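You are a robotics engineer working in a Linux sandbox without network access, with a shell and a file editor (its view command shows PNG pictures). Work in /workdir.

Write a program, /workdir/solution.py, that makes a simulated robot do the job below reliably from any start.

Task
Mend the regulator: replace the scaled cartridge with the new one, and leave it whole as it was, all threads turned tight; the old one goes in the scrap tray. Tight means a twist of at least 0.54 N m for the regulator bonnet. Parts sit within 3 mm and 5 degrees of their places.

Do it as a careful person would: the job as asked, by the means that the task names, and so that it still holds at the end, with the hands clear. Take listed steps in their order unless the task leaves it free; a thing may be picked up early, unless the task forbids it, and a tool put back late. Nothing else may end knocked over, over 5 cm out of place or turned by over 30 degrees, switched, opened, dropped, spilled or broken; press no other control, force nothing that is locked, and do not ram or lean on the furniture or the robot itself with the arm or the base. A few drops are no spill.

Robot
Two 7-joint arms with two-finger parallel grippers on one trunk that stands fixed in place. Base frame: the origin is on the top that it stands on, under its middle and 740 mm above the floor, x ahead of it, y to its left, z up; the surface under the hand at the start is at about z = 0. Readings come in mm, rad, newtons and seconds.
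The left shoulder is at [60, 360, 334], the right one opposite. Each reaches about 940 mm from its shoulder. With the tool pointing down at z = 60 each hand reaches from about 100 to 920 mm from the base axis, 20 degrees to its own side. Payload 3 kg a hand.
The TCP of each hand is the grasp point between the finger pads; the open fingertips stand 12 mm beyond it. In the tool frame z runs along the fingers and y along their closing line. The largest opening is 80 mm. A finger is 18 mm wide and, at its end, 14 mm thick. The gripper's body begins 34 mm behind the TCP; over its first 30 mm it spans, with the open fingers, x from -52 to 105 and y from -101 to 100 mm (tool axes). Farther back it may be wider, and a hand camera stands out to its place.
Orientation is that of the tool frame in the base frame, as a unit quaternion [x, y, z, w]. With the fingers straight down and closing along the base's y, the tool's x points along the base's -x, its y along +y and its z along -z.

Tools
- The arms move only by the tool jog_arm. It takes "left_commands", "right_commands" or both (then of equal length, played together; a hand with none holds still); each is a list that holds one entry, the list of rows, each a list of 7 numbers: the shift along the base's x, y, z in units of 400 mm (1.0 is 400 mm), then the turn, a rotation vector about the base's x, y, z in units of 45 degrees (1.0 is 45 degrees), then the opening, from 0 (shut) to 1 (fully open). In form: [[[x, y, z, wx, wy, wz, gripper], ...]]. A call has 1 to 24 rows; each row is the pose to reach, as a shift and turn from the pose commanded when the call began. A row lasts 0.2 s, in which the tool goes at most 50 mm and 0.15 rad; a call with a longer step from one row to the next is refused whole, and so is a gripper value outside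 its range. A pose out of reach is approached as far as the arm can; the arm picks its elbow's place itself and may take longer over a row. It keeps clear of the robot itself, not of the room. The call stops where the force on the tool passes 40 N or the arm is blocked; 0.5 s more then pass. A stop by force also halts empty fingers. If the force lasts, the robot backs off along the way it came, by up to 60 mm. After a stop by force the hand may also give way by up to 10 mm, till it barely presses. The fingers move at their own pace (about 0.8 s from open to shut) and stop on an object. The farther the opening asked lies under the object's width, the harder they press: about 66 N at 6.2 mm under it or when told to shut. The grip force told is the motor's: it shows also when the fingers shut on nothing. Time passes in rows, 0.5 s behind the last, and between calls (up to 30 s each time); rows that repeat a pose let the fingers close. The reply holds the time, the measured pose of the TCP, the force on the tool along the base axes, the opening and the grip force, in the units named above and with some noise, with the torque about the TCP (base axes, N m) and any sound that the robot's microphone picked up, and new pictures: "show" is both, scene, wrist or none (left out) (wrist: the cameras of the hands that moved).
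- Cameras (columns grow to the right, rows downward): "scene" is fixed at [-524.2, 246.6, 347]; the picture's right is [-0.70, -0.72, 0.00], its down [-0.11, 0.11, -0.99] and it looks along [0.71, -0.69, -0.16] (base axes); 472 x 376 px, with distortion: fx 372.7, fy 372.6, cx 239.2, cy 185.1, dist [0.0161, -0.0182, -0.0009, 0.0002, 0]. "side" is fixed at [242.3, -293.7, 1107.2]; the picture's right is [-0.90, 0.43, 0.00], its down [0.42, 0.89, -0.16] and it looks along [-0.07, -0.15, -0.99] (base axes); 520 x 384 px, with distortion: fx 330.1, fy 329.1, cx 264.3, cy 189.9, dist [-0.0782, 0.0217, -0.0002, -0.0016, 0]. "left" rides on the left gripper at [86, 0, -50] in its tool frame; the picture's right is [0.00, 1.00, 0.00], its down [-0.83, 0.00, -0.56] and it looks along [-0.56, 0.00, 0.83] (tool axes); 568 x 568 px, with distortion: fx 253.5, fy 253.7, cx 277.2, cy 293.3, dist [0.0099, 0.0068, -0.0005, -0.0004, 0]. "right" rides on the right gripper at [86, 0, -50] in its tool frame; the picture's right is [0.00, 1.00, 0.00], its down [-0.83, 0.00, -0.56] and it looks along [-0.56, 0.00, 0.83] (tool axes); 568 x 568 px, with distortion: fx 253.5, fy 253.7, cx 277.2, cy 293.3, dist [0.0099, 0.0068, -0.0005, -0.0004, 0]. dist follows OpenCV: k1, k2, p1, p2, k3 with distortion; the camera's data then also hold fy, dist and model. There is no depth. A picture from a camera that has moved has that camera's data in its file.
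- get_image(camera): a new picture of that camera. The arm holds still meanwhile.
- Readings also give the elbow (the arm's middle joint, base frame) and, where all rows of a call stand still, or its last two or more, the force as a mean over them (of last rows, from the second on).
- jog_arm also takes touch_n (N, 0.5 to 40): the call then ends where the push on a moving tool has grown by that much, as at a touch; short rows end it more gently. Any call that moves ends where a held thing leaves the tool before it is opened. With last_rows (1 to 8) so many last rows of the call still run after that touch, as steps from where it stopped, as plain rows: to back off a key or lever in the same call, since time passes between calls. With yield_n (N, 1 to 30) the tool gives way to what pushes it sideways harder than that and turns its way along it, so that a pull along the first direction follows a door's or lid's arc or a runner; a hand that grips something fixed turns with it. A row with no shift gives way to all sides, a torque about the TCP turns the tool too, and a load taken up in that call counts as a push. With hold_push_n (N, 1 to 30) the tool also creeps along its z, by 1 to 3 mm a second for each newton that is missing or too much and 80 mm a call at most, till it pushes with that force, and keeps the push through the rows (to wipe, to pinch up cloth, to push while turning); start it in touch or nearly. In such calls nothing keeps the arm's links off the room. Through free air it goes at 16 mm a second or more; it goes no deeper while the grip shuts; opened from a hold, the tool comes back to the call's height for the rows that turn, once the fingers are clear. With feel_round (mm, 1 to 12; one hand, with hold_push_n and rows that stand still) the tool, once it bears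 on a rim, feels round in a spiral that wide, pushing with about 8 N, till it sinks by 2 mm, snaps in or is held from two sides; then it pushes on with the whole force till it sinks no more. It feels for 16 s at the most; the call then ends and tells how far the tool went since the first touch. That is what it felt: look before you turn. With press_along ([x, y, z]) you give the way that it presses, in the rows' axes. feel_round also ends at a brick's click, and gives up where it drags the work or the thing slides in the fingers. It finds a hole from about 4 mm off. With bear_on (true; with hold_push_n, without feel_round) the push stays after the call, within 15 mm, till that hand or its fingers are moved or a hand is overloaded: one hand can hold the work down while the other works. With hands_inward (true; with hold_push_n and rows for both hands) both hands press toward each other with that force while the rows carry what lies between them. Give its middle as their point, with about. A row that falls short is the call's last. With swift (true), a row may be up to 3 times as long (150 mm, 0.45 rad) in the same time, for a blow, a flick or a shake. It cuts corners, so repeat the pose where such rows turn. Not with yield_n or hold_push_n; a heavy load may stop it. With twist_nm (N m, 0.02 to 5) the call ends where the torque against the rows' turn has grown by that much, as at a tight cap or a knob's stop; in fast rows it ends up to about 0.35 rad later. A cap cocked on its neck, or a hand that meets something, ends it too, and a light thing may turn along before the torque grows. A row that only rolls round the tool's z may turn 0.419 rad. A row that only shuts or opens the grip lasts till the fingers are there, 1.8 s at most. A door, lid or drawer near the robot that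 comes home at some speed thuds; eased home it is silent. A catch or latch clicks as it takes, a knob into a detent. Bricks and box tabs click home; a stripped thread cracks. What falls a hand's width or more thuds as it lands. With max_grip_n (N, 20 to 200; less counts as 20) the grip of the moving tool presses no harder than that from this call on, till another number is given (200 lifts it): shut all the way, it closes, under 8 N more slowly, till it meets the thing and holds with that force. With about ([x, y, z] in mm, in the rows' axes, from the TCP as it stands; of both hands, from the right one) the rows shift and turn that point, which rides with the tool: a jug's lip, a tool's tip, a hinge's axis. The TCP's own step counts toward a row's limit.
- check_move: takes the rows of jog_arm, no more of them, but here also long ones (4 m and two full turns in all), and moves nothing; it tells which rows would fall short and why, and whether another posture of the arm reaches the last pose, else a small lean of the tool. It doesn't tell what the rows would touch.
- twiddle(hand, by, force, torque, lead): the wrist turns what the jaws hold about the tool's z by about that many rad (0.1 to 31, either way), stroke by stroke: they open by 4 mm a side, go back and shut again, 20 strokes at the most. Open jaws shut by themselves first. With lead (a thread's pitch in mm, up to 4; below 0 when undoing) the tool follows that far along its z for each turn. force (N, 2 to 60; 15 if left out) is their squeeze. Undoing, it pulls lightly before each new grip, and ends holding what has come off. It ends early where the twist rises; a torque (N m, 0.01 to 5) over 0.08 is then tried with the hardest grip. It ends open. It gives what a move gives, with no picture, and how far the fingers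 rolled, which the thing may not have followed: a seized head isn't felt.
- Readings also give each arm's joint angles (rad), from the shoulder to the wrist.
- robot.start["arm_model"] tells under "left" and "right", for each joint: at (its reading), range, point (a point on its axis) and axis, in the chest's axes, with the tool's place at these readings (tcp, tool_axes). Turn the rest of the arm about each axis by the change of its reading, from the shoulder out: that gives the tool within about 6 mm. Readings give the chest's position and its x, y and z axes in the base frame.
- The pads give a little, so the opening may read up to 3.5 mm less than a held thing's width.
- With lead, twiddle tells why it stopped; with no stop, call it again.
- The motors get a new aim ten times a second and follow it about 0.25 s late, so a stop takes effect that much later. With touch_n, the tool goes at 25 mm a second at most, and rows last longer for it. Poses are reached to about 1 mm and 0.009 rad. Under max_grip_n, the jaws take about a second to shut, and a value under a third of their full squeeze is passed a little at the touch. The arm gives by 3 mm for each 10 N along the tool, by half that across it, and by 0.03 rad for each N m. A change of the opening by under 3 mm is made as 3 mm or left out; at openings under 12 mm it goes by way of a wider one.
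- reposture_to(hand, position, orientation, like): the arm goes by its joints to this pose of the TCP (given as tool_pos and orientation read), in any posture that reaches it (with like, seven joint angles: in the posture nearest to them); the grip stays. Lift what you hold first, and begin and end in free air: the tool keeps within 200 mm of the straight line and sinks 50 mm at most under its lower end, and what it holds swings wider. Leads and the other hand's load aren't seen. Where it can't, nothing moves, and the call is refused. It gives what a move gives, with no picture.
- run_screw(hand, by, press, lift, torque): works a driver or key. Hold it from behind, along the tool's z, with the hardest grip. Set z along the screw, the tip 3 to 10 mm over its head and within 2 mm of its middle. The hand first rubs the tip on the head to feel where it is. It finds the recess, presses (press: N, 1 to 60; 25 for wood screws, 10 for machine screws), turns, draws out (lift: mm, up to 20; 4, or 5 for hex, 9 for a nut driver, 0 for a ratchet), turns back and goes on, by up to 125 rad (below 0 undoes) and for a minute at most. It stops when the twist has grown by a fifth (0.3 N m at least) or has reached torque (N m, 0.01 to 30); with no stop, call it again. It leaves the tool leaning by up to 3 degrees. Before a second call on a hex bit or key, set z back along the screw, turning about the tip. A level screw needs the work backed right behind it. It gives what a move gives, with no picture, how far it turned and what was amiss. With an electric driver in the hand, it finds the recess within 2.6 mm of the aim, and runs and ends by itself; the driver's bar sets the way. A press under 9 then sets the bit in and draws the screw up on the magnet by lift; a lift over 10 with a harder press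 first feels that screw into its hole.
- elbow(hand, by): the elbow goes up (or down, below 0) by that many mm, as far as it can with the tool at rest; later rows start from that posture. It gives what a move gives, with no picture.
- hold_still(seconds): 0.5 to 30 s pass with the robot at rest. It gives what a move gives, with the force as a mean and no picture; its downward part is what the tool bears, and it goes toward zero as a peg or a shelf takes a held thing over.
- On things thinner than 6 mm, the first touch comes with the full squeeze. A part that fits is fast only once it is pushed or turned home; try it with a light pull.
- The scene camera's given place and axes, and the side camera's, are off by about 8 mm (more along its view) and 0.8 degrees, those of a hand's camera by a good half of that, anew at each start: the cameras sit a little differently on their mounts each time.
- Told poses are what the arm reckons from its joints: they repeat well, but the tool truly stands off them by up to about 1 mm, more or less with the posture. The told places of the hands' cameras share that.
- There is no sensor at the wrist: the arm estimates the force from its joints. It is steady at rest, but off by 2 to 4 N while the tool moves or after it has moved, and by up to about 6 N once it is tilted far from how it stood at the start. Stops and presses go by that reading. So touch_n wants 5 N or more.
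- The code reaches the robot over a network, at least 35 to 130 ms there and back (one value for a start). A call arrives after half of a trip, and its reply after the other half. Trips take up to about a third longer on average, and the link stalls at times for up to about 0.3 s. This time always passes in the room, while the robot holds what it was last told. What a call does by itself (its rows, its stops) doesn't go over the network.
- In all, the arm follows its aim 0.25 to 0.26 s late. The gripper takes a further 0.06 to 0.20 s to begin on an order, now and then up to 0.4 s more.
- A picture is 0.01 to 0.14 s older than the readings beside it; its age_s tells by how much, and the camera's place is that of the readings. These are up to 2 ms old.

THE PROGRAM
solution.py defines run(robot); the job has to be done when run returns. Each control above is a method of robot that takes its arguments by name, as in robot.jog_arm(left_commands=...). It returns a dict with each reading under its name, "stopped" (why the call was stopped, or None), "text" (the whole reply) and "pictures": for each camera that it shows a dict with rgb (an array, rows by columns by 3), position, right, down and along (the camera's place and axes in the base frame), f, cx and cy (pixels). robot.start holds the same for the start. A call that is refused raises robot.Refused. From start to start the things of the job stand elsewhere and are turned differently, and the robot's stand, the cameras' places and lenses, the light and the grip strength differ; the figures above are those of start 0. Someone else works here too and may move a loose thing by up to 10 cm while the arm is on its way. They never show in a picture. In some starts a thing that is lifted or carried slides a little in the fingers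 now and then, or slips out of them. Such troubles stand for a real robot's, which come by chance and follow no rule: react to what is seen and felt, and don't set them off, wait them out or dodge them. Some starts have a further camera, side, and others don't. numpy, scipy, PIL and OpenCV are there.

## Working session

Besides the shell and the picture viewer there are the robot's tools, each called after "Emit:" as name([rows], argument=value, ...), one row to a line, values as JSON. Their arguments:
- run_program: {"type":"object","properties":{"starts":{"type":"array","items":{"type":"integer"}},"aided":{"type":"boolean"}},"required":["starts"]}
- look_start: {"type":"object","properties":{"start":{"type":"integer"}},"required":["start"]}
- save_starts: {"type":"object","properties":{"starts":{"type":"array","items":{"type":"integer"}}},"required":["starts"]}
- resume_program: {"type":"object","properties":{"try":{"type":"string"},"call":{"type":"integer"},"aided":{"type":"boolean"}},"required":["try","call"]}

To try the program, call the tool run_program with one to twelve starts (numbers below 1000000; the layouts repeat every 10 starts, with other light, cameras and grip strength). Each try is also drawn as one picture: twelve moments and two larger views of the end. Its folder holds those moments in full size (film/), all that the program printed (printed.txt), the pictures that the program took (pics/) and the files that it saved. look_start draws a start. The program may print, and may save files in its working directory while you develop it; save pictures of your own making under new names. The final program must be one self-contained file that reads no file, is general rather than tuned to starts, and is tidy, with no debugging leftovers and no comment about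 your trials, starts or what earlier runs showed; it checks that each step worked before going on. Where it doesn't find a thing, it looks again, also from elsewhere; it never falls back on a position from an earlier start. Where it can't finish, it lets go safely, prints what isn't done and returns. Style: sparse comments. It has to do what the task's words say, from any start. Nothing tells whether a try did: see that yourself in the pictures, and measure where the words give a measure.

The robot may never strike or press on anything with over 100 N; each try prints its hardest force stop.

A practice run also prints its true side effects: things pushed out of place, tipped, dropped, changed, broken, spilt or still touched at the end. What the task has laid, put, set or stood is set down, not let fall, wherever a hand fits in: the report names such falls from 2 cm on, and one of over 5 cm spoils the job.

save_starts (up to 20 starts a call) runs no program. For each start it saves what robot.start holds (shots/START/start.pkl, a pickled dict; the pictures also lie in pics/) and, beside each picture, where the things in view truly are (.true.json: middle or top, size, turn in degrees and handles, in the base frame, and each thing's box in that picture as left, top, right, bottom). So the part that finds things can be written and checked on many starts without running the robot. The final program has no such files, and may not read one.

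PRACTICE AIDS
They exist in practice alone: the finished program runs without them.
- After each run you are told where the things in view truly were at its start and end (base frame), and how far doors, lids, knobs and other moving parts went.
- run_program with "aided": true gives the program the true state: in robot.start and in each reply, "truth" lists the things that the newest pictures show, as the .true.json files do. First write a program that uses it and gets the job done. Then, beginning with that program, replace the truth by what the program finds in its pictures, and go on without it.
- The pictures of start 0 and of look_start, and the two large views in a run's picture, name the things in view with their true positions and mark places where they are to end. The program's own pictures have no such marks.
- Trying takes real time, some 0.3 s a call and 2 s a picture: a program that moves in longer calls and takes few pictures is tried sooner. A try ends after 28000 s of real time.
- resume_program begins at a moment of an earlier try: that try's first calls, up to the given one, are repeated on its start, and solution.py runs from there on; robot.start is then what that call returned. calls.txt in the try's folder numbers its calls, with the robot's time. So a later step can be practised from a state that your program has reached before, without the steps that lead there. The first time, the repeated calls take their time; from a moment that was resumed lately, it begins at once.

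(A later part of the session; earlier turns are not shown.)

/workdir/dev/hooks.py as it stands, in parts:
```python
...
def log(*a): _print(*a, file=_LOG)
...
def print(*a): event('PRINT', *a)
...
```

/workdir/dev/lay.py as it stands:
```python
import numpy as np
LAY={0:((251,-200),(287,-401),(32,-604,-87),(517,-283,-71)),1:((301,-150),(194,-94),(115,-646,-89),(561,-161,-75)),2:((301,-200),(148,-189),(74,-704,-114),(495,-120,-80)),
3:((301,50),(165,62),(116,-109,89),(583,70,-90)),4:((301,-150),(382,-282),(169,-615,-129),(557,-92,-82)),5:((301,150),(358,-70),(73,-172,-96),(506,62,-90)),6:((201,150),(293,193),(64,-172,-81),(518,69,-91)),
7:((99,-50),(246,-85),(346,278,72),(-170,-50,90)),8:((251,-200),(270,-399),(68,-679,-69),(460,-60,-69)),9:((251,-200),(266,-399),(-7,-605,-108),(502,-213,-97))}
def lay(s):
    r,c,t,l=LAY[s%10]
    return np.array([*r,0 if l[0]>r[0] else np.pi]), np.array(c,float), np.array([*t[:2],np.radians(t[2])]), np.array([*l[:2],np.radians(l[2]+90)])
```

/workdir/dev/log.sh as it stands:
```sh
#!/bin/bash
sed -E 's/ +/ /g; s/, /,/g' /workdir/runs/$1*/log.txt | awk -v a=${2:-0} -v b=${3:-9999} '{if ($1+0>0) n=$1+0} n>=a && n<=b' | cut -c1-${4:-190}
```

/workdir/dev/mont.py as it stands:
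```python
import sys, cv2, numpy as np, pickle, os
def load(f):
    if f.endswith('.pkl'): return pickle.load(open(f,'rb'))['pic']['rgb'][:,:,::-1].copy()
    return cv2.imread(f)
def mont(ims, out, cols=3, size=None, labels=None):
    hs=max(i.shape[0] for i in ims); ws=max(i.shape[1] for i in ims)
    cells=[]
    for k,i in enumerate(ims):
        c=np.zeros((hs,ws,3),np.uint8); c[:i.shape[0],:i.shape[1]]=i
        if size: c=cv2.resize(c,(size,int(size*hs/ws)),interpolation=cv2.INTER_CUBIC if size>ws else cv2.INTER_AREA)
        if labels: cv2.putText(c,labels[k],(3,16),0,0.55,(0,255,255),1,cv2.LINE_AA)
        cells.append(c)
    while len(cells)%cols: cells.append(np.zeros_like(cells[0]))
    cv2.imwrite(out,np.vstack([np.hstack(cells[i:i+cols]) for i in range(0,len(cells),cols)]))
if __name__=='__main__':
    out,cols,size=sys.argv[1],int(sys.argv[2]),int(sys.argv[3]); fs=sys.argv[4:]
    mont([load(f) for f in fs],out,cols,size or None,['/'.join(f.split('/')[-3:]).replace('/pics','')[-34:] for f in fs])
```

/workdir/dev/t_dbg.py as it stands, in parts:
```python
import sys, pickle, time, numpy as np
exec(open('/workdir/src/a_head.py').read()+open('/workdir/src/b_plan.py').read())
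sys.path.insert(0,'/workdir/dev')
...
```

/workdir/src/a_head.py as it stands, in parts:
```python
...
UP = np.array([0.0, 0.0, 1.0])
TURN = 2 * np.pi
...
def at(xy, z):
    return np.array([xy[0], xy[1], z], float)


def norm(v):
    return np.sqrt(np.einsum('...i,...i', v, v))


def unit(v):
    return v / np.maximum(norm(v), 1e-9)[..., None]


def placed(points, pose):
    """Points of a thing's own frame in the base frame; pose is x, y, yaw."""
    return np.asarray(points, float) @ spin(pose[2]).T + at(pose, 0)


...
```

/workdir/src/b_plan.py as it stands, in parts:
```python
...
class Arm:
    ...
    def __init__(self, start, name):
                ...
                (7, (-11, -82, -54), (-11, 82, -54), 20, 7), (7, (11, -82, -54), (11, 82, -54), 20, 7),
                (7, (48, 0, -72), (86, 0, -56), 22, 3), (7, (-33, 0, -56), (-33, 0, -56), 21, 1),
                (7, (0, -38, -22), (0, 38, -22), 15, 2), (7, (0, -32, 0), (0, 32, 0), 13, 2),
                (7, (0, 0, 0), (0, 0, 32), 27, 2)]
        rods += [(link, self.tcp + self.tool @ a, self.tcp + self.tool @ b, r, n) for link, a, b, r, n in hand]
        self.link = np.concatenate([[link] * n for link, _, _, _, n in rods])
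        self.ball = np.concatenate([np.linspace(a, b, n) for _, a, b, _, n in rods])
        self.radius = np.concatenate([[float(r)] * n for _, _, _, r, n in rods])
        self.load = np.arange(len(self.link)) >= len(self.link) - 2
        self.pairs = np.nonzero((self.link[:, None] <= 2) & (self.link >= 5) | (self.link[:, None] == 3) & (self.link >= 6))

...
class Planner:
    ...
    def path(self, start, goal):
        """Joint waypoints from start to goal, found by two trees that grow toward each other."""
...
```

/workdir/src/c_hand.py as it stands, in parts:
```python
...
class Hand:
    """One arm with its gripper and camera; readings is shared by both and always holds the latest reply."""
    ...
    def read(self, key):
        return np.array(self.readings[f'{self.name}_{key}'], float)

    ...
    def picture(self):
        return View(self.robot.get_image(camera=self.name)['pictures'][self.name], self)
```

Emit:
run_program(starts=[22,23,24,25,26,27,28,29,30,31,33,37], aided=true)

```text
start 22: the program ran to its end; ended at 170 s after 81 calls; force stops 0; side effects: prv spring is still touched; picture: runs/011_start22/film.png
truly, at the start (base frame, mm): new cartridge middle [148.0, -189.0, 28.0], turned -4.0 degrees; regulator bonnet middle [301.0, -200.0, 106.0], turned -90.0 degrees; leaflet middle [495.0, -120.0, 133.0], turned -80.0 degrees; bonnet spanner middle [221.0, -471.0, 22.0], turned 2.0 degrees; tool rest middle [220.0, -471.0, 10.0], turned 2.0 degrees
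truly, at the end (base frame, mm): new cartridge middle [148.0, -189.0, 28.0], turned -4.0 degrees; regulator spring middle [301.0, -200.0, 204.0], turned -90.0 degrees; regulator bonnet middle [201.0, 40.0, 41.0], turned -28.0 degrees; scaled cartridge middle [301.0, -200.0, 66.0], turned -90.0 degrees; scrap tray top [74.0, -704.0, 4.0], turned -114.0 degrees; leaflet middle [495.0, -120.0, 133.0], turned -80.0 degrees; bonnet spanner middle [221.0, -471.0, 22.0], turned 2.0 degrees; tool rest middle [220.0, -471.0, 10.0], turned 2.0 degrees
EXC Trouble('a place is out of the clear reach of the arm') ['run', 'run', 'run', 'park', 'visit']

start 23: the program ran to its end; ended at 497 s after 298 calls; force stops 0; side effects: none; picture: runs/011_start23/film.png
truly, at the start (base frame, mm): new cartridge middle [165.0, 62.0, 28.0], turned -28.0 degrees; regulator bonnet middle [301.0, 50.0, 106.0], turned -90.0 degrees; scrap tray top [116.0, -109.0, 4.0], turned 89.0 degrees; bonnet spanner middle [451.0, -310.0, 22.0], turned 0.0 degrees; tool rest middle [451.0, -310.0, 10.0], turned 0.0 degrees; leaflet middle [583.0, 70.0, 133.0], turned -90.0 degrees; diaphragm box middle [661.0, 550.0, 30.0], turned -86.0 degrees
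truly, at the end (base frame, mm): new cartridge middle [301.0, 50.0, 66.0], turned -46.0 degrees; regulator spring middle [301.0, 50.0, 99.0], turned 84.0 degrees; regulator bonnet middle [301.0, 50.0, 106.0], turned 57.0 degrees; scaled cartridge middle [116.0, -109.0, 32.0], turned -121.0 degrees; scrap tray top [116.0, -109.0, 4.0], turned 89.0 degrees

start 24: the program ran to its end; ended at 296 s after 161 calls; force stops 0; side effects: none; picture: runs/011_start24/film.png
truly, at the start (base frame, mm): new cartridge middle [382.0, -282.0, 28.0], turned -160.0 degrees; regulator bonnet middle [301.0, -150.0, 106.0], turned -90.0 degrees; scrap tray top [169.0, -615.0, 4.0], turned -129.0 degrees; leaflet middle [557.0, -92.0, 133.0], turned -82.0 degrees; bonnet spanner middle [320.0, -425.0, 22.0], turned -20.0 degrees; tool rest middle [320.0, -425.0, 10.0], turned -20.0 degrees
truly, at the end (base frame, mm): new cartridge middle [301.0, -150.0, 66.0], turned -161.0 degrees; regulator spring middle [301.0, -150.0, 99.0], turned -12.0 degrees; regulator bonnet middle [109.0, -233.0, 41.0], turned -5.0 degrees; scaled cartridge middle [151.0, -637.0, 32.0], turned 130.0 degrees; scrap tray top [169.0, -615.0, 4.0], turned -129.0 degrees; bonnet spanner middle [320.0, -425.0, 22.0], turned -20.0 degrees; tool rest middle [320.0, -425.0, 10.0], turned -20.0 degrees; leaflet middle [557.0, -92.0, 133.0], turned -82.0 degrees
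159 MOVED regulator bonnet [142.0, -149.0, 41.0] [ 110. -231.   41.] 0
EXC Trouble('a place is out of the clear reach of the arm') ['run', 'run', 'fit_bonnet', 'pick', 'visit']

start 25: the program ran to its end; ended at 252 s after 132 calls; force stops 1, the hardest at 40 N; side effects: none; picture: runs/011_start25/film.png
truly, at the start (base frame, mm): new cartridge middle [358.0, -70.0, 28.0], turned 161.0 degrees; regulator bonnet middle [301.0, 150.0, 106.0], turned -90.0 degrees; scrap tray top [73.0, -172.0, 4.0], turned -96.0 degrees; leaflet middle [506.0, 62.0, 133.0], turned -90.0 degrees; bonnet spanner middle [465.0, -234.0, 22.0], turned -20.0 degrees; tool rest middle [465.0, -234.0, 10.0], turned -20.0 degrees
truly, at the end (base frame, mm): new cartridge middle [340.0, -157.0, 19.0], turned 46.0 degrees; regulator spring middle [180.0, 10.0, 21.0], turned -179.0 degrees; regulator bonnet middle [141.0, 150.0, 41.0], turned -117.0 degrees; scaled cartridge middle [75.0, -144.0, 32.0], turned -61.0 degrees; scrap tray top [73.0, -172.0, 4.0], turned -96.0 degrees; leaflet middle [506.0, 62.0, 133.0], turned -90.0 degrees; bonnet spanner middle [465.0, -234.0, 22.0], turned -20.0 degrees; tool rest middle [465.0, -234.0, 10.0], turned -20.0 degrees; scrap tray middle [73.0, -172.0, 13.0], turned -96.0 degrees
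84 park>set_down>feel stopped in row 11 (right hand): the force on the tool passed its limit at 40 N (the readings are from after the stop); the command
132 fit_new>visit>travel stopped (right hand): the held thing left the tool; the commanded pose is now the measured one
132 fit_new>visit>travel ['heard: thud']
EXC Lost('the new cartridge slipped out of the fingers') ['visit', 'travel', '<genexpr>', 'step', 'call']

start 26: the program ran to its end; ended at 465 s after 245 calls; force stops 0; side effects: none; picture: runs/011_start26/film.png
truly, at the start (base frame, mm): new cartridge middle [293.0, 193.0, 28.0], turned 113.0 degrees; regulator bonnet middle [201.0, 150.0, 106.0], turned -90.0 degrees; scrap tray top [64.0, -172.0, 4.0], turned -81.0 degrees; leaflet middle [518.0, 69.0, 133.0], turned -91.0 degrees; diaphragm box middle [561.0, 650.0, 30.0], turned -86.0 degrees
truly, at the end (base frame, mm): new cartridge middle [201.0, 150.0, 66.0], turned 115.0 degrees; regulator bonnet middle [201.0, 150.0, 106.0], turned 28.0 degrees; scaled cartridge middle [64.0, -172.0, 32.0], turned 4.0 degrees; scrap tray top [64.0, -172.0, 4.0], turned -81.0 degrees

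start 27: the program ran to its end; ended at 488 s after 278 calls; force stops 1, the hardest at 53 N; side effects: none; picture: runs/011_start27/film.png
truly, at the start (base frame, mm): new cartridge middle [246.0, -85.0, 28.0], turned -39.0 degrees; regulator bonnet middle [99.0, -50.0, 106.0], turned 90.0 degrees; scrap tray top [346.0, 278.0, 4.0], turned 72.0 degrees; scrap tray middle [346.0, 278.0, 13.0], turned 72.0 degrees
truly, at the end (base frame, mm): new cartridge middle [99.0, -50.0, 66.0], turned 11.0 degrees; regulator bonnet middle [99.0, -50.0, 106.0], turned 86.0 degrees; scaled cartridge middle [346.0, 277.0, 32.0], turned 120.0 degrees; scrap tray top [346.0, 278.0, 4.0], turned 72.0 degrees
158 fit_new>fit>feel stopped in row 23 (left hand): the force on the tool passed its limit at 53 N (the readings are from after the stop); the commande

start 28: the program ran to its end; ended at 441 s after 227 calls; force stops 0; side effects: none; picture: runs/011_start28/film.png
truly, at the start (base frame, mm): new cartridge middle [270.0, -399.0, 28.0], turned -41.0 degrees; regulator bonnet middle [251.0, -200.0, 106.0], turned -90.0 degrees; scrap tray top [68.0, -679.0, 4.0], turned -69.0 degrees; leaflet middle [460.0, -60.0, 133.0], turned -69.0 degrees; bonnet spanner middle [302.0, -494.0, 22.0], turned 8.0 degrees; tool rest middle [302.0, -494.0, 10.0], turned 8.0 degrees
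truly, at the end (base frame, mm): new cartridge middle [251.0, -200.0, 66.0], turned 43.0 degrees; regulator bonnet middle [251.0, -200.0, 106.0], turned 135.0 degrees; scaled cartridge middle [69.0, -679.0, 32.0], turned 155.0 degrees; scrap tray top [68.0, -679.0, 4.0], turned -69.0 degrees
121 MOVED new cartridge [270.0, -399.0, 28.0] [ 330. -379.   28.] 0
122 MOVED new cartridge [330.0, -379.0, 28.0] [ 352. -372.   28.] 0
123 MOVED new cartridge [352.0, -372.0, 28.0] [ 364. -367.   28.] 0

start 29: the program ran to its end; ended at 276 s after 165 calls; force stops 0; side effects: prv cartridge is still touched; picture: runs/011_start29/film.png
truly, at the start (base frame, mm): new cartridge middle [266.0, -399.0, 28.0], turned -122.0 degrees; regulator bonnet middle [251.0, -200.0, 106.0], turned -90.0 degrees; scrap tray top [-7.0, -605.0, 4.0], turned -108.0 degrees; leaflet middle [502.0, -213.0, 133.0], turned -97.0 degrees; bonnet spanner middle [225.0, -613.0, 22.0], turned 22.0 degrees; tool rest middle [225.0, -613.0, 10.0], turned 22.0 degrees
truly, at the end (base frame, mm): new cartridge middle [249.0, -264.0, 136.0], turned -11.0 degrees; regulator spring middle [252.0, 61.0, 21.0], turned -95.0 degrees; regulator bonnet middle [91.0, -160.0, 41.0], turned 20.0 degrees; scaled cartridge middle [-6.0, -607.0, 32.0], turned 144.0 degrees; scrap tray top [-7.0, -605.0, 4.0], turned -108.0 degrees; leaflet middle [502.0, -213.0, 133.0], turned -97.0 degrees; bonnet spanner middle [225.0, -613.0, 22.0], turned 22.0 degrees; tool rest middle [225.0, -613.0, 10.0], turned 22.0 degrees
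145 fit_new>visit>travel REFUSED it found no way there; nothing moved
148 fit_new>visit>travel REFUSED it found no way there; nothing moved
151 fit_new>visit>travel REFUSED it found no way there; nothing moved
152 visit>travel>go SLID new cartridge [-11.74   0.43  25.7 ] [-13.43   1.69  24.79] t 29
154 fit_new>visit>travel REFUSED it found no way there; nothing moved
EXC Trouble('the right arm did not keep to its path') ['run', 'run', 'fit_new', 'visit', 'travel']

start 30: the program ran to its end; ended at 319 s after 175 calls; force stops 0; side effects: none; picture: runs/011_start30/film.png
truly, at the start (base frame, mm): new cartridge middle [287.0, -401.0, 28.0], turned -56.0 degrees; regulator bonnet middle [251.0, -200.0, 106.0], turned -90.0 degrees; scrap tray top [32.0, -604.0, 4.0], turned -87.0 degrees; leaflet middle [517.0, -283.0, 133.0], turned -71.0 degrees; bonnet spanner middle [238.0, -567.0, 22.0], turned -3.0 degrees; tool rest middle [238.0, -567.0, 10.0], turned -3.0 degrees
truly, at the end (base frame, mm): new cartridge middle [251.0, -200.0, 66.0], turned -34.0 degrees; regulator spring middle [251.0, -201.0, 99.0], turned -53.0 degrees; regulator bonnet middle [120.0, -189.0, 41.0], turned -98.0 degrees; scaled cartridge middle [31.0, -604.0, 32.0], turned 128.0 degrees; scrap tray top [32.0, -604.0, 4.0], turned -87.0 degrees; leaflet middle [517.0, -283.0, 133.0], turned -71.0 degrees; bonnet spanner middle [238.0, -567.0, 22.0], turned -3.0 degrees
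173 MOVED regulator bonnet [131.0, -120.0, 41.0] [ 120. -189.   41.] 0
EXC Trouble('a place is out of the clear reach of the arm') ['run', 'run', 'fit_bonnet', 'pick', 'visit']

start 31: the program ran to its end; ended at 439 s after 224 calls; force stops 1, the hardest at 40 N; side effects: none; picture: runs/011_start31/film.png
truly, at the start (base frame, mm): new cartridge middle [194.0, -94.0, 28.0], turned -177.0 degrees; regulator bonnet middle [301.0, -150.0, 106.0], turned -90.0 degrees; scrap tray top [115.0, -646.0, 4.0], turned -89.0 degrees; leaflet middle [561.0, -161.0, 133.0], turned -75.0 degrees; bonnet spanner middle [289.0, -384.0, 22.0], turned 15.0 degrees; tool rest middle [289.0, -384.0, 10.0], turned 15.0 degrees
truly, at the end (base frame, mm): new cartridge middle [301.0, -150.0, 66.0], turned -151.0 degrees; regulator bonnet middle [301.0, -150.0, 106.0], turned -41.0 degrees; scaled cartridge middle [116.0, -646.0, 32.0], turned 105.0 degrees; scrap tray top [115.0, -646.0, 4.0], turned -89.0 degrees
87 park>set_down>feel stopped in row 11 (left hand): the force on the tool passed its limit at 40 N (the readings are from after the stop); the commande
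128 MOVED new cartridge [194.0, -94.0, 28.0] [196. -32.  28.] 0
129 MOVED new cartridge [196.0, -32.0, 28.0] [197. -19.  29.] 3
130 MOVED new cartridge [197.0, -19.0, 29.0] [197.  -2.  28.] 0

start 33: the program ran to its end; ended at 435 s after 216 calls; force stops 1, the hardest at 40 N; side effects: none; picture: runs/011_start33/film.png
truly, at the start (base frame, mm): new cartridge middle [165.0, 62.0, 28.0], turned -28.0 degrees; regulator bonnet middle [301.0, 50.0, 106.0], turned -90.0 degrees; scrap tray top [116.0, -109.0, 4.0], turned 89.0 degrees; leaflet middle [583.0, 70.0, 133.0], turned -90.0 degrees; bonnet spanner middle [451.0, -310.0, 22.0], turned 0.0 degrees; tool rest middle [451.0, -310.0, 10.0], turned 0.0 degrees; diaphragm box middle [661.0, 550.0, 30.0], turned -86.0 degrees
truly, at the end (base frame, mm): new cartridge middle [301.0, 51.0, 66.0], turned -58.0 degrees; regulator spring middle [302.0, 50.0, 99.0], turned 87.0 degrees; regulator bonnet middle [301.0, 50.0, 106.0], turned 61.0 degrees; scaled cartridge middle [117.0, -108.0, 32.0], turned -110.0 degrees; scrap tray top [116.0, -109.0, 4.0], turned 89.0 degrees
138 fit_new>fit>feel stopped in row 3 (right hand): the force on the tool passed its limit at 40 N (the readings are from after the stop); the commande

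start 37: the program ran to its end; ended at 518 s after 287 calls; force stops 5, the hardest at 76 N; side effects: none; picture: runs/011_start37/film.png
truly, at the start (base frame, mm): new cartridge middle [246.0, -85.0, 28.0], turned -39.0 degrees; regulator bonnet middle [99.0, -50.0, 106.0], turned 90.0 degrees; scrap tray top [346.0, 278.0, 4.0], turned 72.0 degrees; scrap tray middle [346.0, 278.0, 13.0], turned 72.0 degrees
truly, at the end (base frame, mm): new cartridge middle [99.0, -50.0, 66.0], turned 10.0 degrees; regulator bonnet middle [99.0, -50.0, 106.0], turned 74.0 degrees; scaled cartridge middle [345.0, 278.0, 32.0], turned 57.0 degrees; scrap tray top [346.0, 278.0, 4.0], turned 72.0 degrees
34 unscrew stopped in row 1 (left hand): the force on the tool passed its limit at 50 N (the readings are from after the stop); the commanded
38 unscrew stopped in row 1 (left hand): the force on the tool passed its limit at 76 N (the readings are from after the stop); the commanded
54 unscrew stopped in row 1 (left hand): the force on the tool passed its limit at 66 N (the readings are from after the stop); the commanded
157 fit_new>fit>feel stopped in row 23 (left hand): the force on the tool passed its limit at 58 N (the readings are from after the stop); the commande
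159 fit_new>fit>feel stopped in row 5 (left hand): the force on the tool passed its limit at 51 N (the readings are from after the stop); the commanded
168 MOVED regulator spring [239.0, -230.0, 21.0] [ 216. -280.   21.] 0
```

```bash
cd /workdir; dev/log.sh 011_start37 22 42 170; dev/log.sh 011_start37 155 161 170; dev/log.sh 011_start27 157 161 170;  dev/log.sh 011_start33 135 140 170; dev/log.sh 011_start25 126 133 170
```

```text
22 nscrew>reach_into_regulator>calibrate>go l t39 [98.8,-50.2,214.9] y-166.9 F [-1.0,0.3,0.3] T -0.02 g 80.0 
23 unscrew>reach_into_regulator>calibrate PIC p06 
24 nscrew>reach_into_regulator>calibrate>go l t41 [98.9,-50.0,215.1] y158.8 F [-2.1,-0.2,0.6] T -0.21 g 80.0 
25 unscrew>reach_into_regulator>calibrate PIC p07 
26 unscrew>reach_into_regulator>calibrate l t42 [98.9,-50.0,215.1] y158.8 F [-2.4,-0.3,0.6] T -0.2 g 54.0 
27 unscrew>reach_into_regulator>descend>go l t44 [98.6,-49.6,168.9] y158.8 F [-1.1,-0.3,1.5] T 0.09 g 54.0 
28 unscrew>reach_into_regulator>feel l t47 [98.6,-49.9,119.7] y158.8 F [-1.5,-0.8,1.8] T 0.02 g 54.0 
29 unscrew>swing>go l t49 [98.7,-50.0,119.7] y-166.7 F [-1.4,0.7,0.6] T -0.04 g 54.0 
30 unscrew>grip l t51 [98.8,-50.4,119.8] y-166.8 F [-1.0,4.1,11.9] T -0.09 g 34.0 [bonnet [ 0. -0. 14.] t0] 
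31 unscrew l t52 [98.7,-50.7,120.0] y-166.8 F [-1.7,0.8,0.8] T -0.02 g 54.1 
32 unscrew>swing>go l t55 [99.0,-49.9,119.5] y124.2 F [-1.0,-0.3,0.4] T -0.07 g 54.1 
33 unscrew>grip l t56 [98.7,-50.1,119.5] y124.2 F [-2.4,-1.3,0.4] T -0.04 g 33.8 [bonnet [ 0. -0. 14.] t0] 
!! 34 unscrew stopped in row 1 (left hand): the force on the tool passed its limit at 50 N (the readings are from after the stop); the commanded
34 unscrew l t57 [99.8,-49.7,120.0] y124.2 F [-1.4,0.5,-0.2] T -0.08 g 53.7 STOP
35 unscrew>swing>go l t58 [99.0,-49.8,119.5] y124.2 F [-1.2,0.2,-0.1] T -0.11 g 53.9 
36 unscrew>grip l t60 [98.9,-49.9,119.5] y124.2 F [-1.4,-0.4,-0.1] T -0.11 g 33.6 [bonnet [ 0. -0. 14.] t0] 
37 unscrew l t63 [98.4,-50.5,120.0] y-166.9 F [-0.5,1.0,-1.4] T -0.02 g 33.6 [bonnet [ 1. -0. 14.] t0] 
!! 38 unscrew stopped in row 1 (left hand): the force on the tool passed its limit at 76 N (the readings are from after the stop); the commanded
38 unscrew l t64 [98.5,-50.7,120.2] y-166.9 F [-1.2,-0.2,0.3] T -0.05 g 48.0 STOP
39 unscrew>swing>go l t67 [98.7,-50.4,119.7] y124.1 F [-1.1,0.1,1.0] T -0.05 g 53.5 
40 unscrew>grip l t69 [99.2,-50.5,119.4] y124.2 F [-1.6,-1.0,0.7] T 0.01 g 33.9 [bonnet [-1. -0. 13.] t0] 
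41 unscrew l t70 [99.0,-50.4,119.8] y-166.7 F [2.1,-0.9,-2.7] T 0.03 g 33.9 [bonnet [ 0. -0. 14.] t0] 
42 unscrew l t72 [99.0,-50.5,121.9] y-167.1 F [-1.6,0.1,0.9] T -0.12 g 53.9 
155 fit_new>fit PIC p14 
156 fit_new>fit>go l t280 [99.1,-50.6,141.7] y6.2 F [-1.8,0.3,0.7] T 0.13 g 14.4 [tridge [-7. 1. 26.] t0] 
!! 157 fit_new>fit>feel stopped in row 23 (left hand): the force on the tool passed its limit at 58 N (the readings are from after the stop); the commande
157 fit_new>fit>feel l t285 [99.3,-50.5,93.5] y6.2 F [-2.1,-0.2,0.7] T -0.09 g 14.4 [tridge [-7. 1. 27.] t0] STOP
158 fit_new>fit>feel l t286 [99.2,-50.2,94.6] y6.3 F [-1.7,-0.6,-6.7] T -0.07 g 14.4 [tridge [-7. 0. 27.] t0] 
!! 159 fit_new>fit>feel stopped in row 5 (left hand): the force on the tool passed its limit at 51 N (the readings are from after the stop); the commanded
159 fit_new>fit>feel l t288 [99.1,-50.4,93.4] y6.2 F [-2.0,0.5,0.4] T 0.01 g 14.2 [tridge [-7. 0. 27.] t0] STOP
160 fit_new l t290 [99.1,-50.4,93.4] y6.2 F [-2.1,0.1,0.7] T 0.0 g 44.2 
161 fit_new>rise>go l t291 [99.5,-50.4,214.8] y6.2 F [-2.7,1.1,-0.2] T 0.02 g 44.2 
157 fit_new>fit>go l t273 [99.9,-49.2,141.3] y7.1 F [-0.3,-1.4,2.0] T -0.14 g 14.4 [tridge [-6. -1. 26.] t0] 
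!! 158 fit_new>fit>feel stopped in row 23 (left hand): the force on the tool passed its limit at 53 N (the readings are from after the stop); the commande
158 fit_new>fit>feel l t278 [100.6,-50.1,93.0] y7.1 F [-0.5,-0.6,2.4] T -0.09 g 14.4 [tridge [-5. 0. 27.] t0] STOP
159 fit_new l t280 [100.6,-50.1,92.9] y7.1 F [-1.0,-1.1,2.1] T -0.07 g 44.5 
160 fit_new>rise>go l t281 [100.7,-50.1,214.8] y7.1 F [0.3,0.6,1.4] T -0.09 g 44.5 
161 fit_spring>pick l t283 [100.7,-50.1,214.7] y6.9 F [0.1,0.5,1.3] T -0.13 g 48.3 
135 fit_new>fit PIC p15 
136 fit_new>fit>go r t266 [300.8,49.8,141.6] y-164.7 F [-0.2,0.9,-0.3] T -0.1 g 14.3 [tridge [-1. -0. 26.] t0] 
137 fit_new>fit>feel r t271 [301.5,50.4,94.6] y-164.7 F [-1.4,-1.7,17.0] T 0.13 g 14.3 [tridge [-0. -1. 26.] t0] 
!! 138 fit_new>fit>feel stopped in row 3 (right hand): the force on the tool passed its limit at 40 N (the readings are from after the stop); the commande
138 fit_new>fit>feel r t272 [301.7,50.1,91.5] y-164.7 F [0.0,0.7,1.2] T 0.2 g 14.3 [tridge [-0. -1. 26.] t0] STOP
139 fit_new r t274 [301.7,50.1,91.4] y-164.7 F [0.7,1.7,0.5] T 0.15 g 44.2 
140 fit_new>rise>go r t275 [301.4,50.9,215.3] y-164.7 F [0.8,0.4,-2.5] T 0.0 g 44.2 
126 fit_new>pick>descend>go r t244 [358.1,-70.4,90.5] y-16.6 F [0.4,2.5,2.7] T -0.05 g 44.1 
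127 fit_new>pick>locate PIC p14 
128 fit_new>pick>go r t245 [357.3,-70.4,75.8] y-16.6 F [-0.4,1.5,1.8] T -0.07 g 44.1 
129 fit_new>pick>feel r t247 [358.3,-69.8,53.7] y-16.6 F [-1.3,0.3,1.7] T -0.07 g 44.1 
130 fit_new>pick>grip r t249 [358.3,-69.8,53.8] y-16.6 F [-1.3,0.3,1.9] T -0.08 g 14.4 [tridge [ 0. -0. 26.] t0] 
131 fit_new>pick>rise>go r t250 [357.7,-70.1,214.5] y-16.6 F [-0.1,0.4,2.4] T -0.11 g 14.4 [tridge [ 1. -0. 25.] t0] 
!! 132 fit_new>visit>travel stopped (right hand): the held thing left the tool; the commanded pose is now the measured one
!! 132 fit_new>visit>travel ['heard: thud']
132 fit_new>visit>travel r t252 [354.8,-27.2,218.3] y-5.0 F [-0.4,0.9,3.0] T -0.06 g 0.0 dev 0.40 STOP
Traceback (most recent call last):
 File "solution.py",line 872,in run
 try: _run(Spy(robot))
 ~~~~^^^^^^^^^^^^
 File "solution.py",line 810,in run
 Job(robot).run()
 ~~~~~~~~~~~~~~^^
 File "solution.py",line 802,in run
 self.fit_new()
 ~~~~~~~~~~~~^^
 File "solution.py",line 745,in fit_new
 self.visit(hand,goal)
 ~~~~~~~~~~^^^^^^^^^^^^
 File "solution.py",line 549,in visit
 hand.travel(self.planner(hand),station.q)
 ~~~~~~~~~~~^^^^^^^^^^^^^^^^^^^^^^^^^^^^^^^
 File "solution.py",line 424,in travel
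 if not all(self.step(planner,q) for q in np.linspace(last,corner,count + 1)[1:]):
 ~~~^^^^^^^^^^^^^^^^^^^^^^^^^^^^^^^^^^^^^^^^^^^^^^^^^^^^^^^^^^^^^^^^^^^^^^^^^
 File "solution.py",line 424,in <genexpr>
 if not all(self.step(planner,q) for q in np.linspace(last,corner,count + 1)[1:]):
 ~~~~~~~~~^^^^^^^^^^^^
 File "solution.py",line 434,in step
 stopped = self.call('reposture_to',hand=self.name,position=position.tolist(),like=q.tolist(),
 File "solution.py",line 352,in call
 raise Lost(f'the {part.name} slipped out of the fingers')
<run_path>.Lost: the new cartridge slipped out of the fingers

!! EXC Lost('the new cartridge slipped out of the fingers') ['visit','travel','<genexpr>','step','call']
```

```bash
cd /workdir && grep -h PIC runs/011_start23/log.txt | awk '{print $2,$4}' | tr '\n' ';'; python3 dev/mont.py view/m1.png 5 400 runs/011_start23/p0[5-9].pkl runs/011_start23/p1*.pkl runs/011_start23/p2[0-4].pkl
```

```text
survey p01;survey p02;survey p03;survey p04;unscrew>reach_into_regulator>calibrate p05;unscrew>reach_into_regulator>calibrate p06;unscrew>reach_into_regulator>calibrate p07;park p08;park p09;scrap_old>reach_into_regulator>calibrate p10;scrap_old p11;scrap_old>locate_tray p12;fit_new>pick>locate p13;fit_new>pick>locate p14;fit_new>fit p15;fit_spring>pick>locate p16;fit_spring>pick>locate p17;fit_spring>fit p18;fit_bonnet>pick>locate p19;fit_bonnet>pick>locate p20;fit_bonnet>fit p21;
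```

View /workdir/view/m1.png

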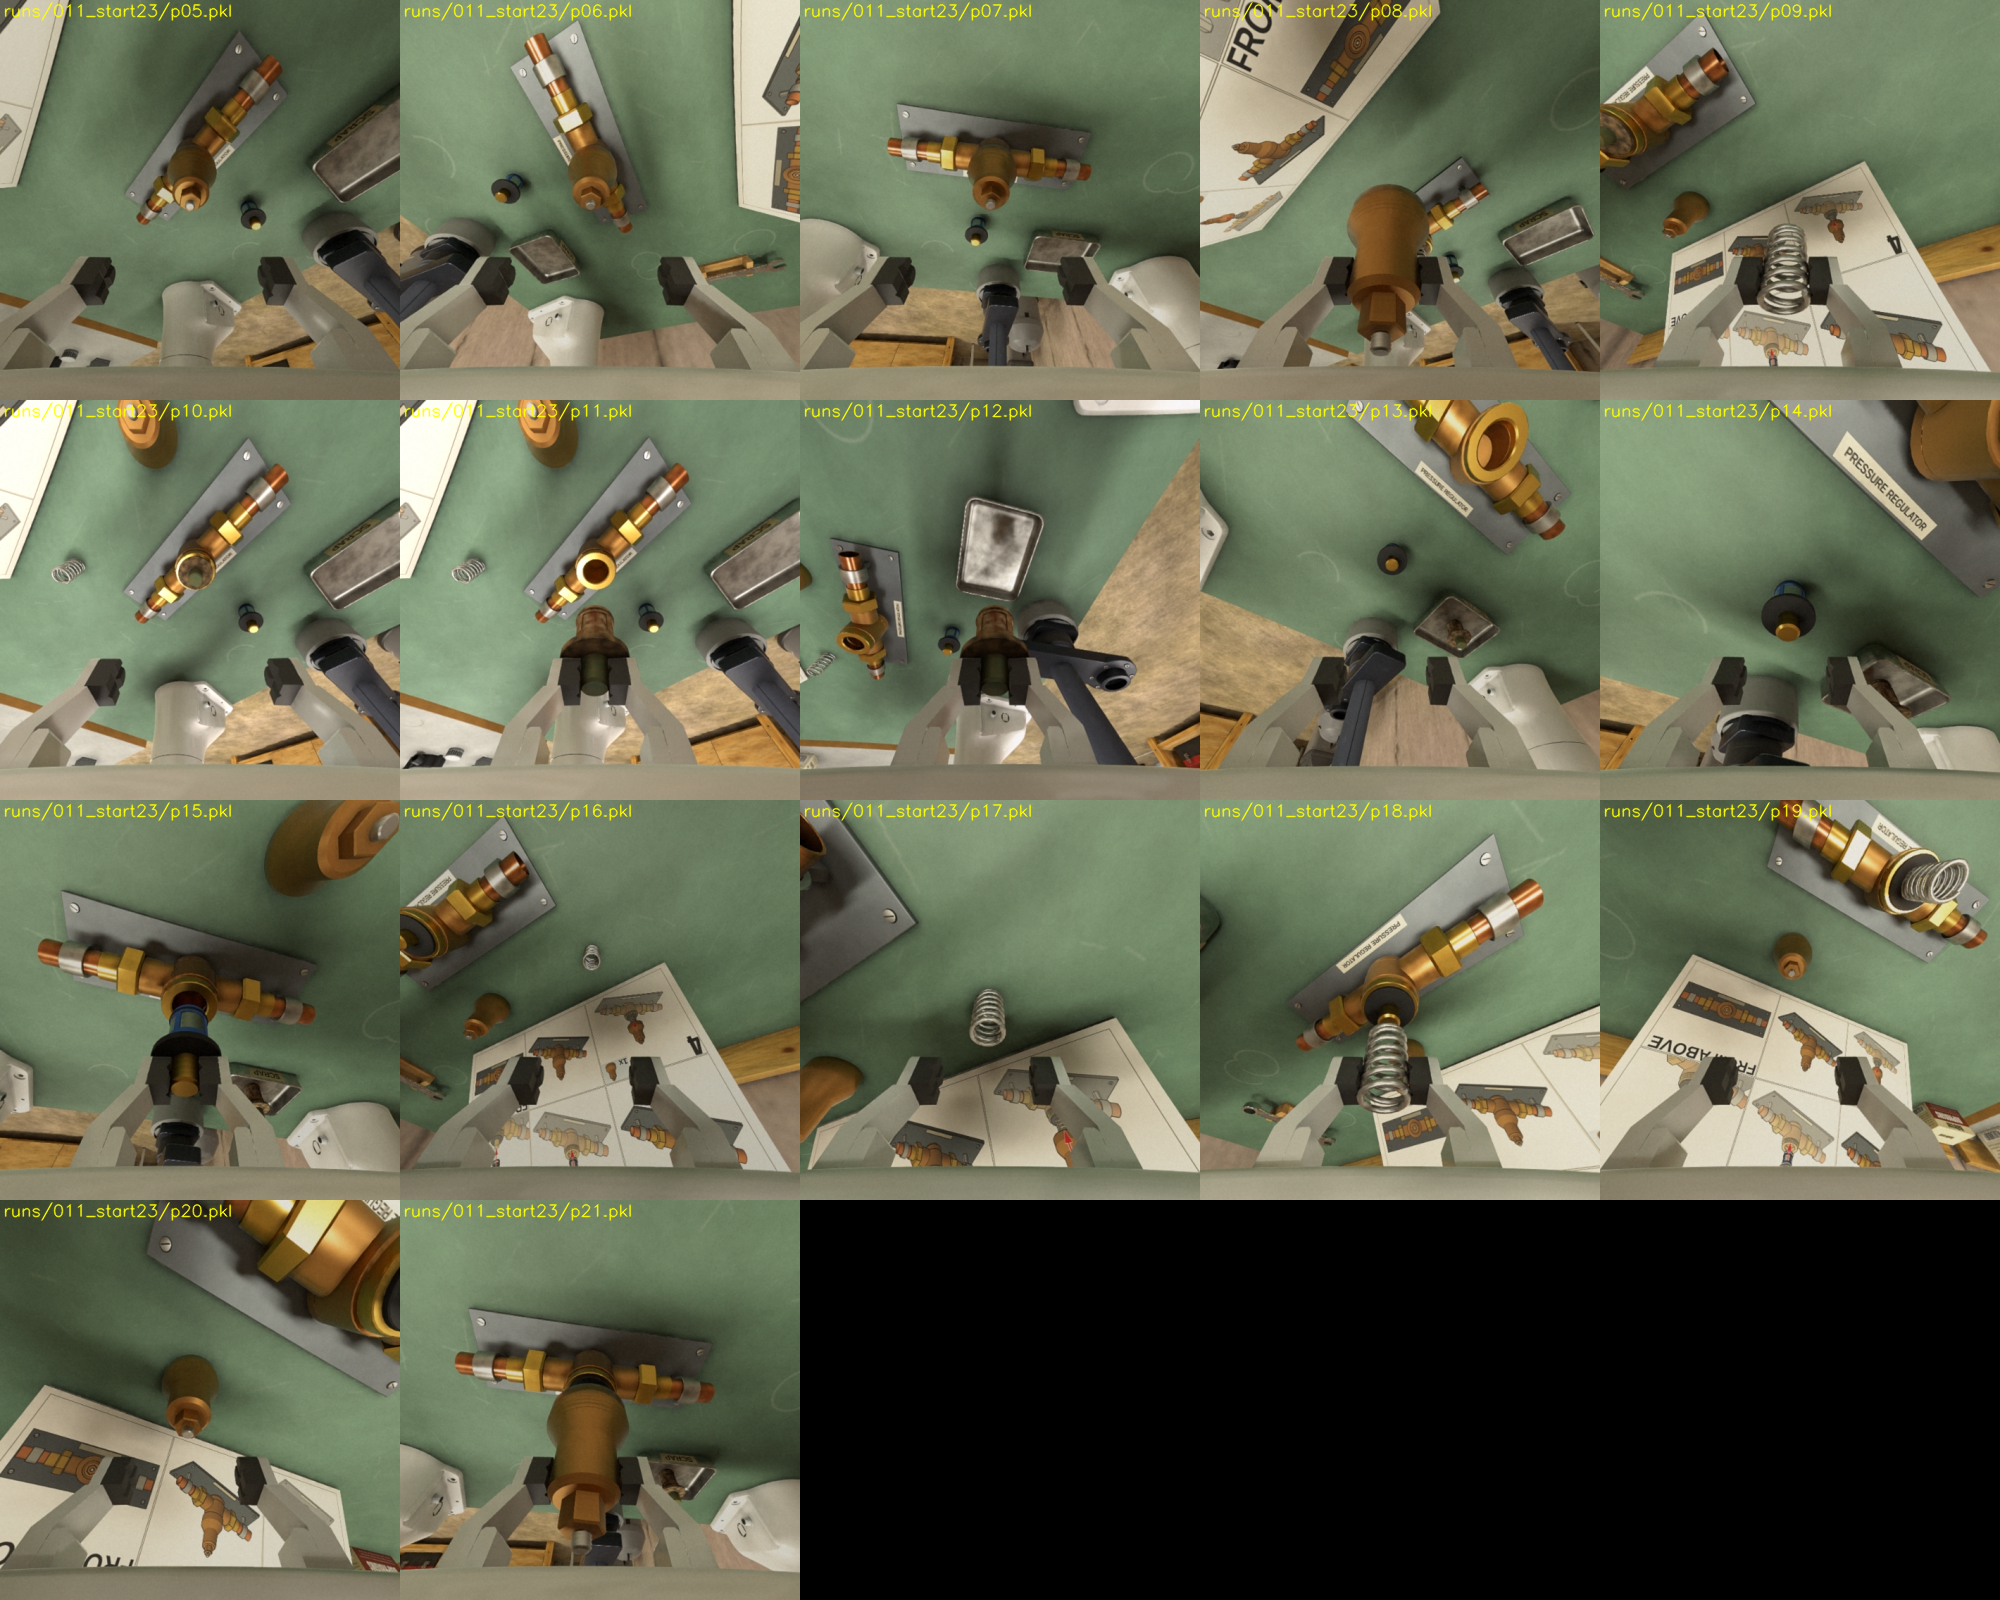

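```bash
cd /workdir && cat > dev/data.py <<'E'
import sys, glob, pickle, time, re, types, numpy as np
sys.path.insert(0,'/workdir/dev')
for _f in ['a_head','b_plan','c_hand']+[x.split('/')[-1][:-3] for x in sorted(glob.glob('/workdir/src/d_*.py'))]:
    exec(compile(open(f'/workdir/src/{_f}.py').read(), _f, 'exec'))
from lay import lay
np.set_printoptions(precision=2, suppress=True, linewidth=200)
class Run:
    def __init__(s, d):
        s.d = d; s.n = int(d.split('start')[-1]); s.reg, s.new, s.tray, s.leaf = lay(s.n)
        s.start = pickle.load(open(glob.glob(d+'/p00*.pkl')[0], 'rb'))
        s.readings = dict(s.start); robot = types.SimpleNamespace(start=s.start)
        s.hands = {h: Hand(robot, h, s.readings) for h in ('right', 'left')}
        s.files = sorted([f for f in glob.glob(d+'/p*.pkl') if 'p00' not in f], key=lambda f: int(re.findall(r'p(\d+)\.pkl', f)[0]))
        s.recs = [pickle.load(open(f, 'rb')) for f in s.files]
    def view(s, i):
        r = s.recs[i]; s.readings.update(r['read'])
        return View(r['pic'], list(s.hands.values()), s.hands.get(r['cam']))
    def start_view(s, cam):
        s.readings.update(s.start)
        return View(s.start['pictures'][cam], list(s.hands.values()), s.hands.get(cam))
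    def idx(s, word): return [i for i, r in enumerate(s.recs) if word in r['who']]
    def true(s, i, name):
        for t in s.recs[i]['truth'] or []:
            if name in t['name']: return t
def runs(*pats):
    for p in pats or ('009*', '011*'):
        for d in sorted(glob.glob('/workdir/runs/'+p)): yield Run(d)
def big(v, k=2): return cv2.resize(np.ascontiguousarray(v.rgb[:, :, ::-1].astype(np.uint8)), None, fx=k, fy=k, interpolation=cv2.INTER_CUBIC)
def dots(im, v, pts, col=(0,255,255), k=2, r=1):
    for p in v.project(np.array(pts, float).reshape(-1, 3)):
        if np.isfinite(p).all() and abs(p).max() < 3000: cv2.circle(im, tuple((((p+.5)*k-.5)*16).astype(int)), r*16, col, -1, cv2.LINE_AA, 4)
def crop(im, v, c, half, k=2):
    u = (v.project(np.array(c, float))*k).astype(int); pad = cv2.copyMakeBorder(im, *[3000]*4, cv2.BORDER_CONSTANT)
    u = np.clip(u, -2000, 3000) + 3000
    return pad[u[1]-half:u[1]+half, u[0]-half:u[0]+half].copy()
from mont import mont
E
cat > src/d_view.py <<'E'

# Pictures

def ramp(value, zero, one):
    return np.clip((value - zero) / (one - zero), 0, 1).astype(np.float32)


class View:
    """A picture with its camera. Colours are judged against the green mat, which cancels light and colour cast."""

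    def __init__(self, picture, hands, hand=None):
        self.hand, self.rgb = hand, np.float32(picture['rgb'])
        self.origin = np.array(picture['position'], float)
        self.axes = np.array([picture[key] for key in ('right', 'down', 'along')], float)
        self.focal = np.array([picture['f'], picture.get('fy', picture['f'])])
        self.middle = np.array([picture['cx'], picture['cy']])
        self.lens = picture.get('dist', np.zeros(5))
        self.clear = self.past_robot(hands)
        red, green, blue = np.moveaxis(np.log(cv2.GaussianBlur(self.rgb, (0, 0), 0.7) + 4), 2, 0)
        tone = np.stack([red - green, blue - green, green], 2)
        greens = tone[(self.clear > 0.5) & (tone[..., 0] < -0.14) & (tone[..., 1] < 0.05) & (green > 3.5)]
        self.tone = tone - np.float32(np.median(greens, 0) if len(greens) > 500 else (-0.33, -0.3, 4.7))

    def camera(self, mount=None):
        """The camera's place and axes, with the error of its mount taken out."""
        if mount is None:
            mount = self.hand.mount if self.hand else np.zeros(6)
        return self.origin + mount[:3] @ self.axes, Rotation.from_rotvec(mount[3:] / 300).as_matrix() @ self.axes

    def project(self, points, mount=None):
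        origin, axes = self.camera(mount)
        local = (points - origin) @ axes.T
        x, y = np.clip(np.moveaxis(local[..., :2], -1, 0) / np.maximum(local[..., 2], 1e-3), -1.6, 1.6)
        k1, k2, p1, p2, k3 = self.lens
        r2 = x * x + y * y
        scale = 1 + r2 * (k1 + r2 * (k2 + r2 * k3))
        return np.stack([x * scale + 2 * p1 * x * y + p2 * (r2 + 2 * x * x),
                         y * scale + 2 * p2 * x * y + p1 * (r2 + 2 * y * y)], -1) * self.focal + self.middle

    def past_robot(self, hands):
        """1 where the robot itself does not stand in the view."""
        post = np.linspace((0, 0, 100), (-180, 0, 1000), 30)
        balls = [np.c_[post, np.full(30, 28)], [[0, 0, 30, 58], [25, 0, 95, 42], [-35, 0, 95, 42], [-80, 0, 95, 42]]]
        for hand in hands:
            arm = hand.arm
            balls.append(np.c_[arm.balls(hand.q)[0], arm.radius][~arm.load & ~arm.finger])
            balls.append([[*at(arm.shoulder, 60) - [back, 0, 0], 88] for back in (0, 70)])
            for side in (-1, 1):
                finger = [(0, side * (hand.gap / 2 + out), z) for out, z in ((6, 4), (8, -9), (14, -22), (20, -34))]
                balls.append(np.c_[hand.pos + finger @ hand.rot.T, [13, 14, 15, 17]])
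            if hand.part:
                balls.append([[*hand.pos - drop * UP, hand.part.radius + 3] for drop in np.linspace(-10, hand.part.hold - 8, 5)])
        balls = np.vstack(balls)
        centres = balls[:, :3] - self.origin
        keep = norm(centres) > balls[:, 3] + 22
        height, width = self.rgb.shape[:2]
        pixels = np.mgrid[1.5:height:4, 1.5:width:4][::-1].transpose(1, 2, 0)
        rays = unit((pixels - self.middle) / self.focal @ self.axes[:2] + self.axes[2])
        hidden = (rays @ centres[keep].T > np.sqrt(norm(centres[keep]) ** 2 - balls[keep, 3] ** 2)).any(2)
        return cv2.resize(np.float32(~hidden), (width, height))

    def sample(self, image, pixels):
        flat = np.float32(pixels).reshape(-1, pixels.shape[-2], 2)
        return cv2.remap(image, flat, None, cv2.INTER_LINEAR).reshape(pixels.shape[:-1] + image.shape[2:])
E
python3 - <<'E'
p='src/b_plan.py'; s=open(p).read()
s=s.replace("        self.load = np.arange(len(self.link)) >= len(self.link) - 2\n","        from_end = np.arange(len(self.link))[::-1]\n        self.load, self.finger = from_end < 2, (from_end >= 2) & (from_end < 6)\n")
open(p,'w').write(s)
E
cat > /tmp/t.py <<'E'
exec(open('/workdir/dev/data.py').read())
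S={}
def add(k,v,pts):
    uv=v.project(np.array(pts,float))[None]; ok=v.sample(v.clear,uv)[0]>0.99
    S.setdefault(k,[]).extend(v.sample(v.tone,uv)[0][ok])
ring=lambda c,r,z,n=8:[(c[0]+r*np.cos(a),c[1]+r*np.sin(a),z) for a in np.arange(n)*TURN/n]
ims=[]
for R in runs():
    for i in R.idx('survey')+R.idx('calibrate')[:3]:
        v=R.view(i)
        add('mat',v,placed([(-70,-170,0),(70,170,0),(70,-170,0),(-70,170,0),(-70,-100,0),(70,100,0)],R.reg))
        add('plate',v,placed([(-36,-90,5),(36,90,5),(36,-90,5),(-36,90,5)],R.reg))
        add('bonnet',v,[(*R.reg[:2],z) for z in (70,90,110)])
        add('pipe',v,placed([(0,y,45) for y in (-65,-40,40,65)],R.reg))
        add('leaflet',v,placed([(-96+134*t,y,265*t) for t in(.15,.5,.8) for y in (-195,-65,65,195)],R.leaf))
        add('tray',v,placed([(x,y,12) for x in(-40,0,40) for y in (-20,20)],R.tray))
        if len(ims)<6 and i==1: 
            ims.append(np.uint8(v.rgb[:,:,::-1]*(0.4+0.6*v.clear[...,None])))
    for i in R.idx('locate'):
        v=R.view(i); w=R.recs[i]['who']
        for key,name in (('fit_new','new cart'),('fit_spring','spring'),('fit_bonnet','bonnet')):
            t=R.true(i,name)
            if key in w and t:
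                c=t['centre']
                if key=='fit_new': add('flange',v,ring(c,14,40)); add('peg',v,ring(c,1,55,3)); add('cage',v,ring(c,3,12,4))
                if key=='fit_spring': add('spring',v,ring(c,5,20)+ring(c,5,32))
                if key=='fit_bonnet': add('pbonnet',v,ring(c,8,20)+ring(c,5,50))
                if key=='fit_new' and R.true(i,'scaled'): add('old',v,ring(R.true(i,'scaled')['centre'],12,42))
for k,a in S.items():
    a=np.array(a); print(k.ljust(8),len(a),*[np.percentile(a[:,j],[5,25,50,75,95]) for j in range(3)])
mont(ims,'/workdir/view/m1.png',3,500)
E
python3 /tmp/t.py
```

```text
mat      511 [-0.02 -0.01  0.    0.02  0.24] [-0.03 -0.01  0.01  0.02  0.05] [-0.39 -0.09  0.03  0.14  0.28]
plate    364 [0.13 0.16 0.17 0.23 0.54] [-0.59  0.13  0.19  0.2   0.22] [-0.65 -0.31 -0.07  0.11  0.32]
bonnet   260 [0.47 0.52 0.55 0.63 0.81] [-0.96 -0.66 -0.59 -0.54 -0.41] [-1.22 -0.72 -0.58 -0.44 -0.1 ]
pipe     358 [0.3  0.43 0.49 0.56 0.76] [-0.89 -0.65 -0.51 -0.38 -0.15] [-0.79 -0.43 -0.11  0.18  0.51]
leaflet  519 [0.12 0.21 0.22 0.23 0.44] [-0.01  0.1   0.12  0.13  0.17] [-0.26  0.31  0.46  0.56  0.7 ]
tray     293 [0.19 0.24 0.27 0.3  0.46] [0.03 0.07 0.09 0.13 0.19] [-0.55 -0.35 -0.2   0.08  0.62]
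flange   229 [0.01 0.19 0.25 0.44 0.57] [-0.77 -0.06  0.05  0.15  0.19] [-1.96 -1.42 -1.04 -0.65 -0.08]
peg      87 [0.02 0.31 0.47 0.55 0.67] [-0.93 -0.72 -0.58 -0.17  0.15] [-1.15 -0.71 -0.28  0.    0.47]
cage     116 [0.17 0.22 0.33 0.44 0.57] [-0.74 -0.48  0.09  0.15  0.19] [-2.06 -1.71 -1.37 -0.87  0.33]
old      16 [0.18 0.25 0.3  0.36 0.42] [-0.28 -0.22 -0.19 -0.14 -0.07] [-1.05 -0.95 -0.72 -0.48 -0.35]
spring   345 [0.07 0.18 0.21 0.23 0.46] [-0.03  0.04  0.1   0.15  0.18] [-1.25 -0.64 -0.33  0.    0.32]
pbonnet  312 [0.38 0.49 0.58 0.7  0.84] [-1.05 -0.75 -0.62 -0.48 -0.37] [-1.18 -0.92 -0.72 -0.36 -0.  ]
```

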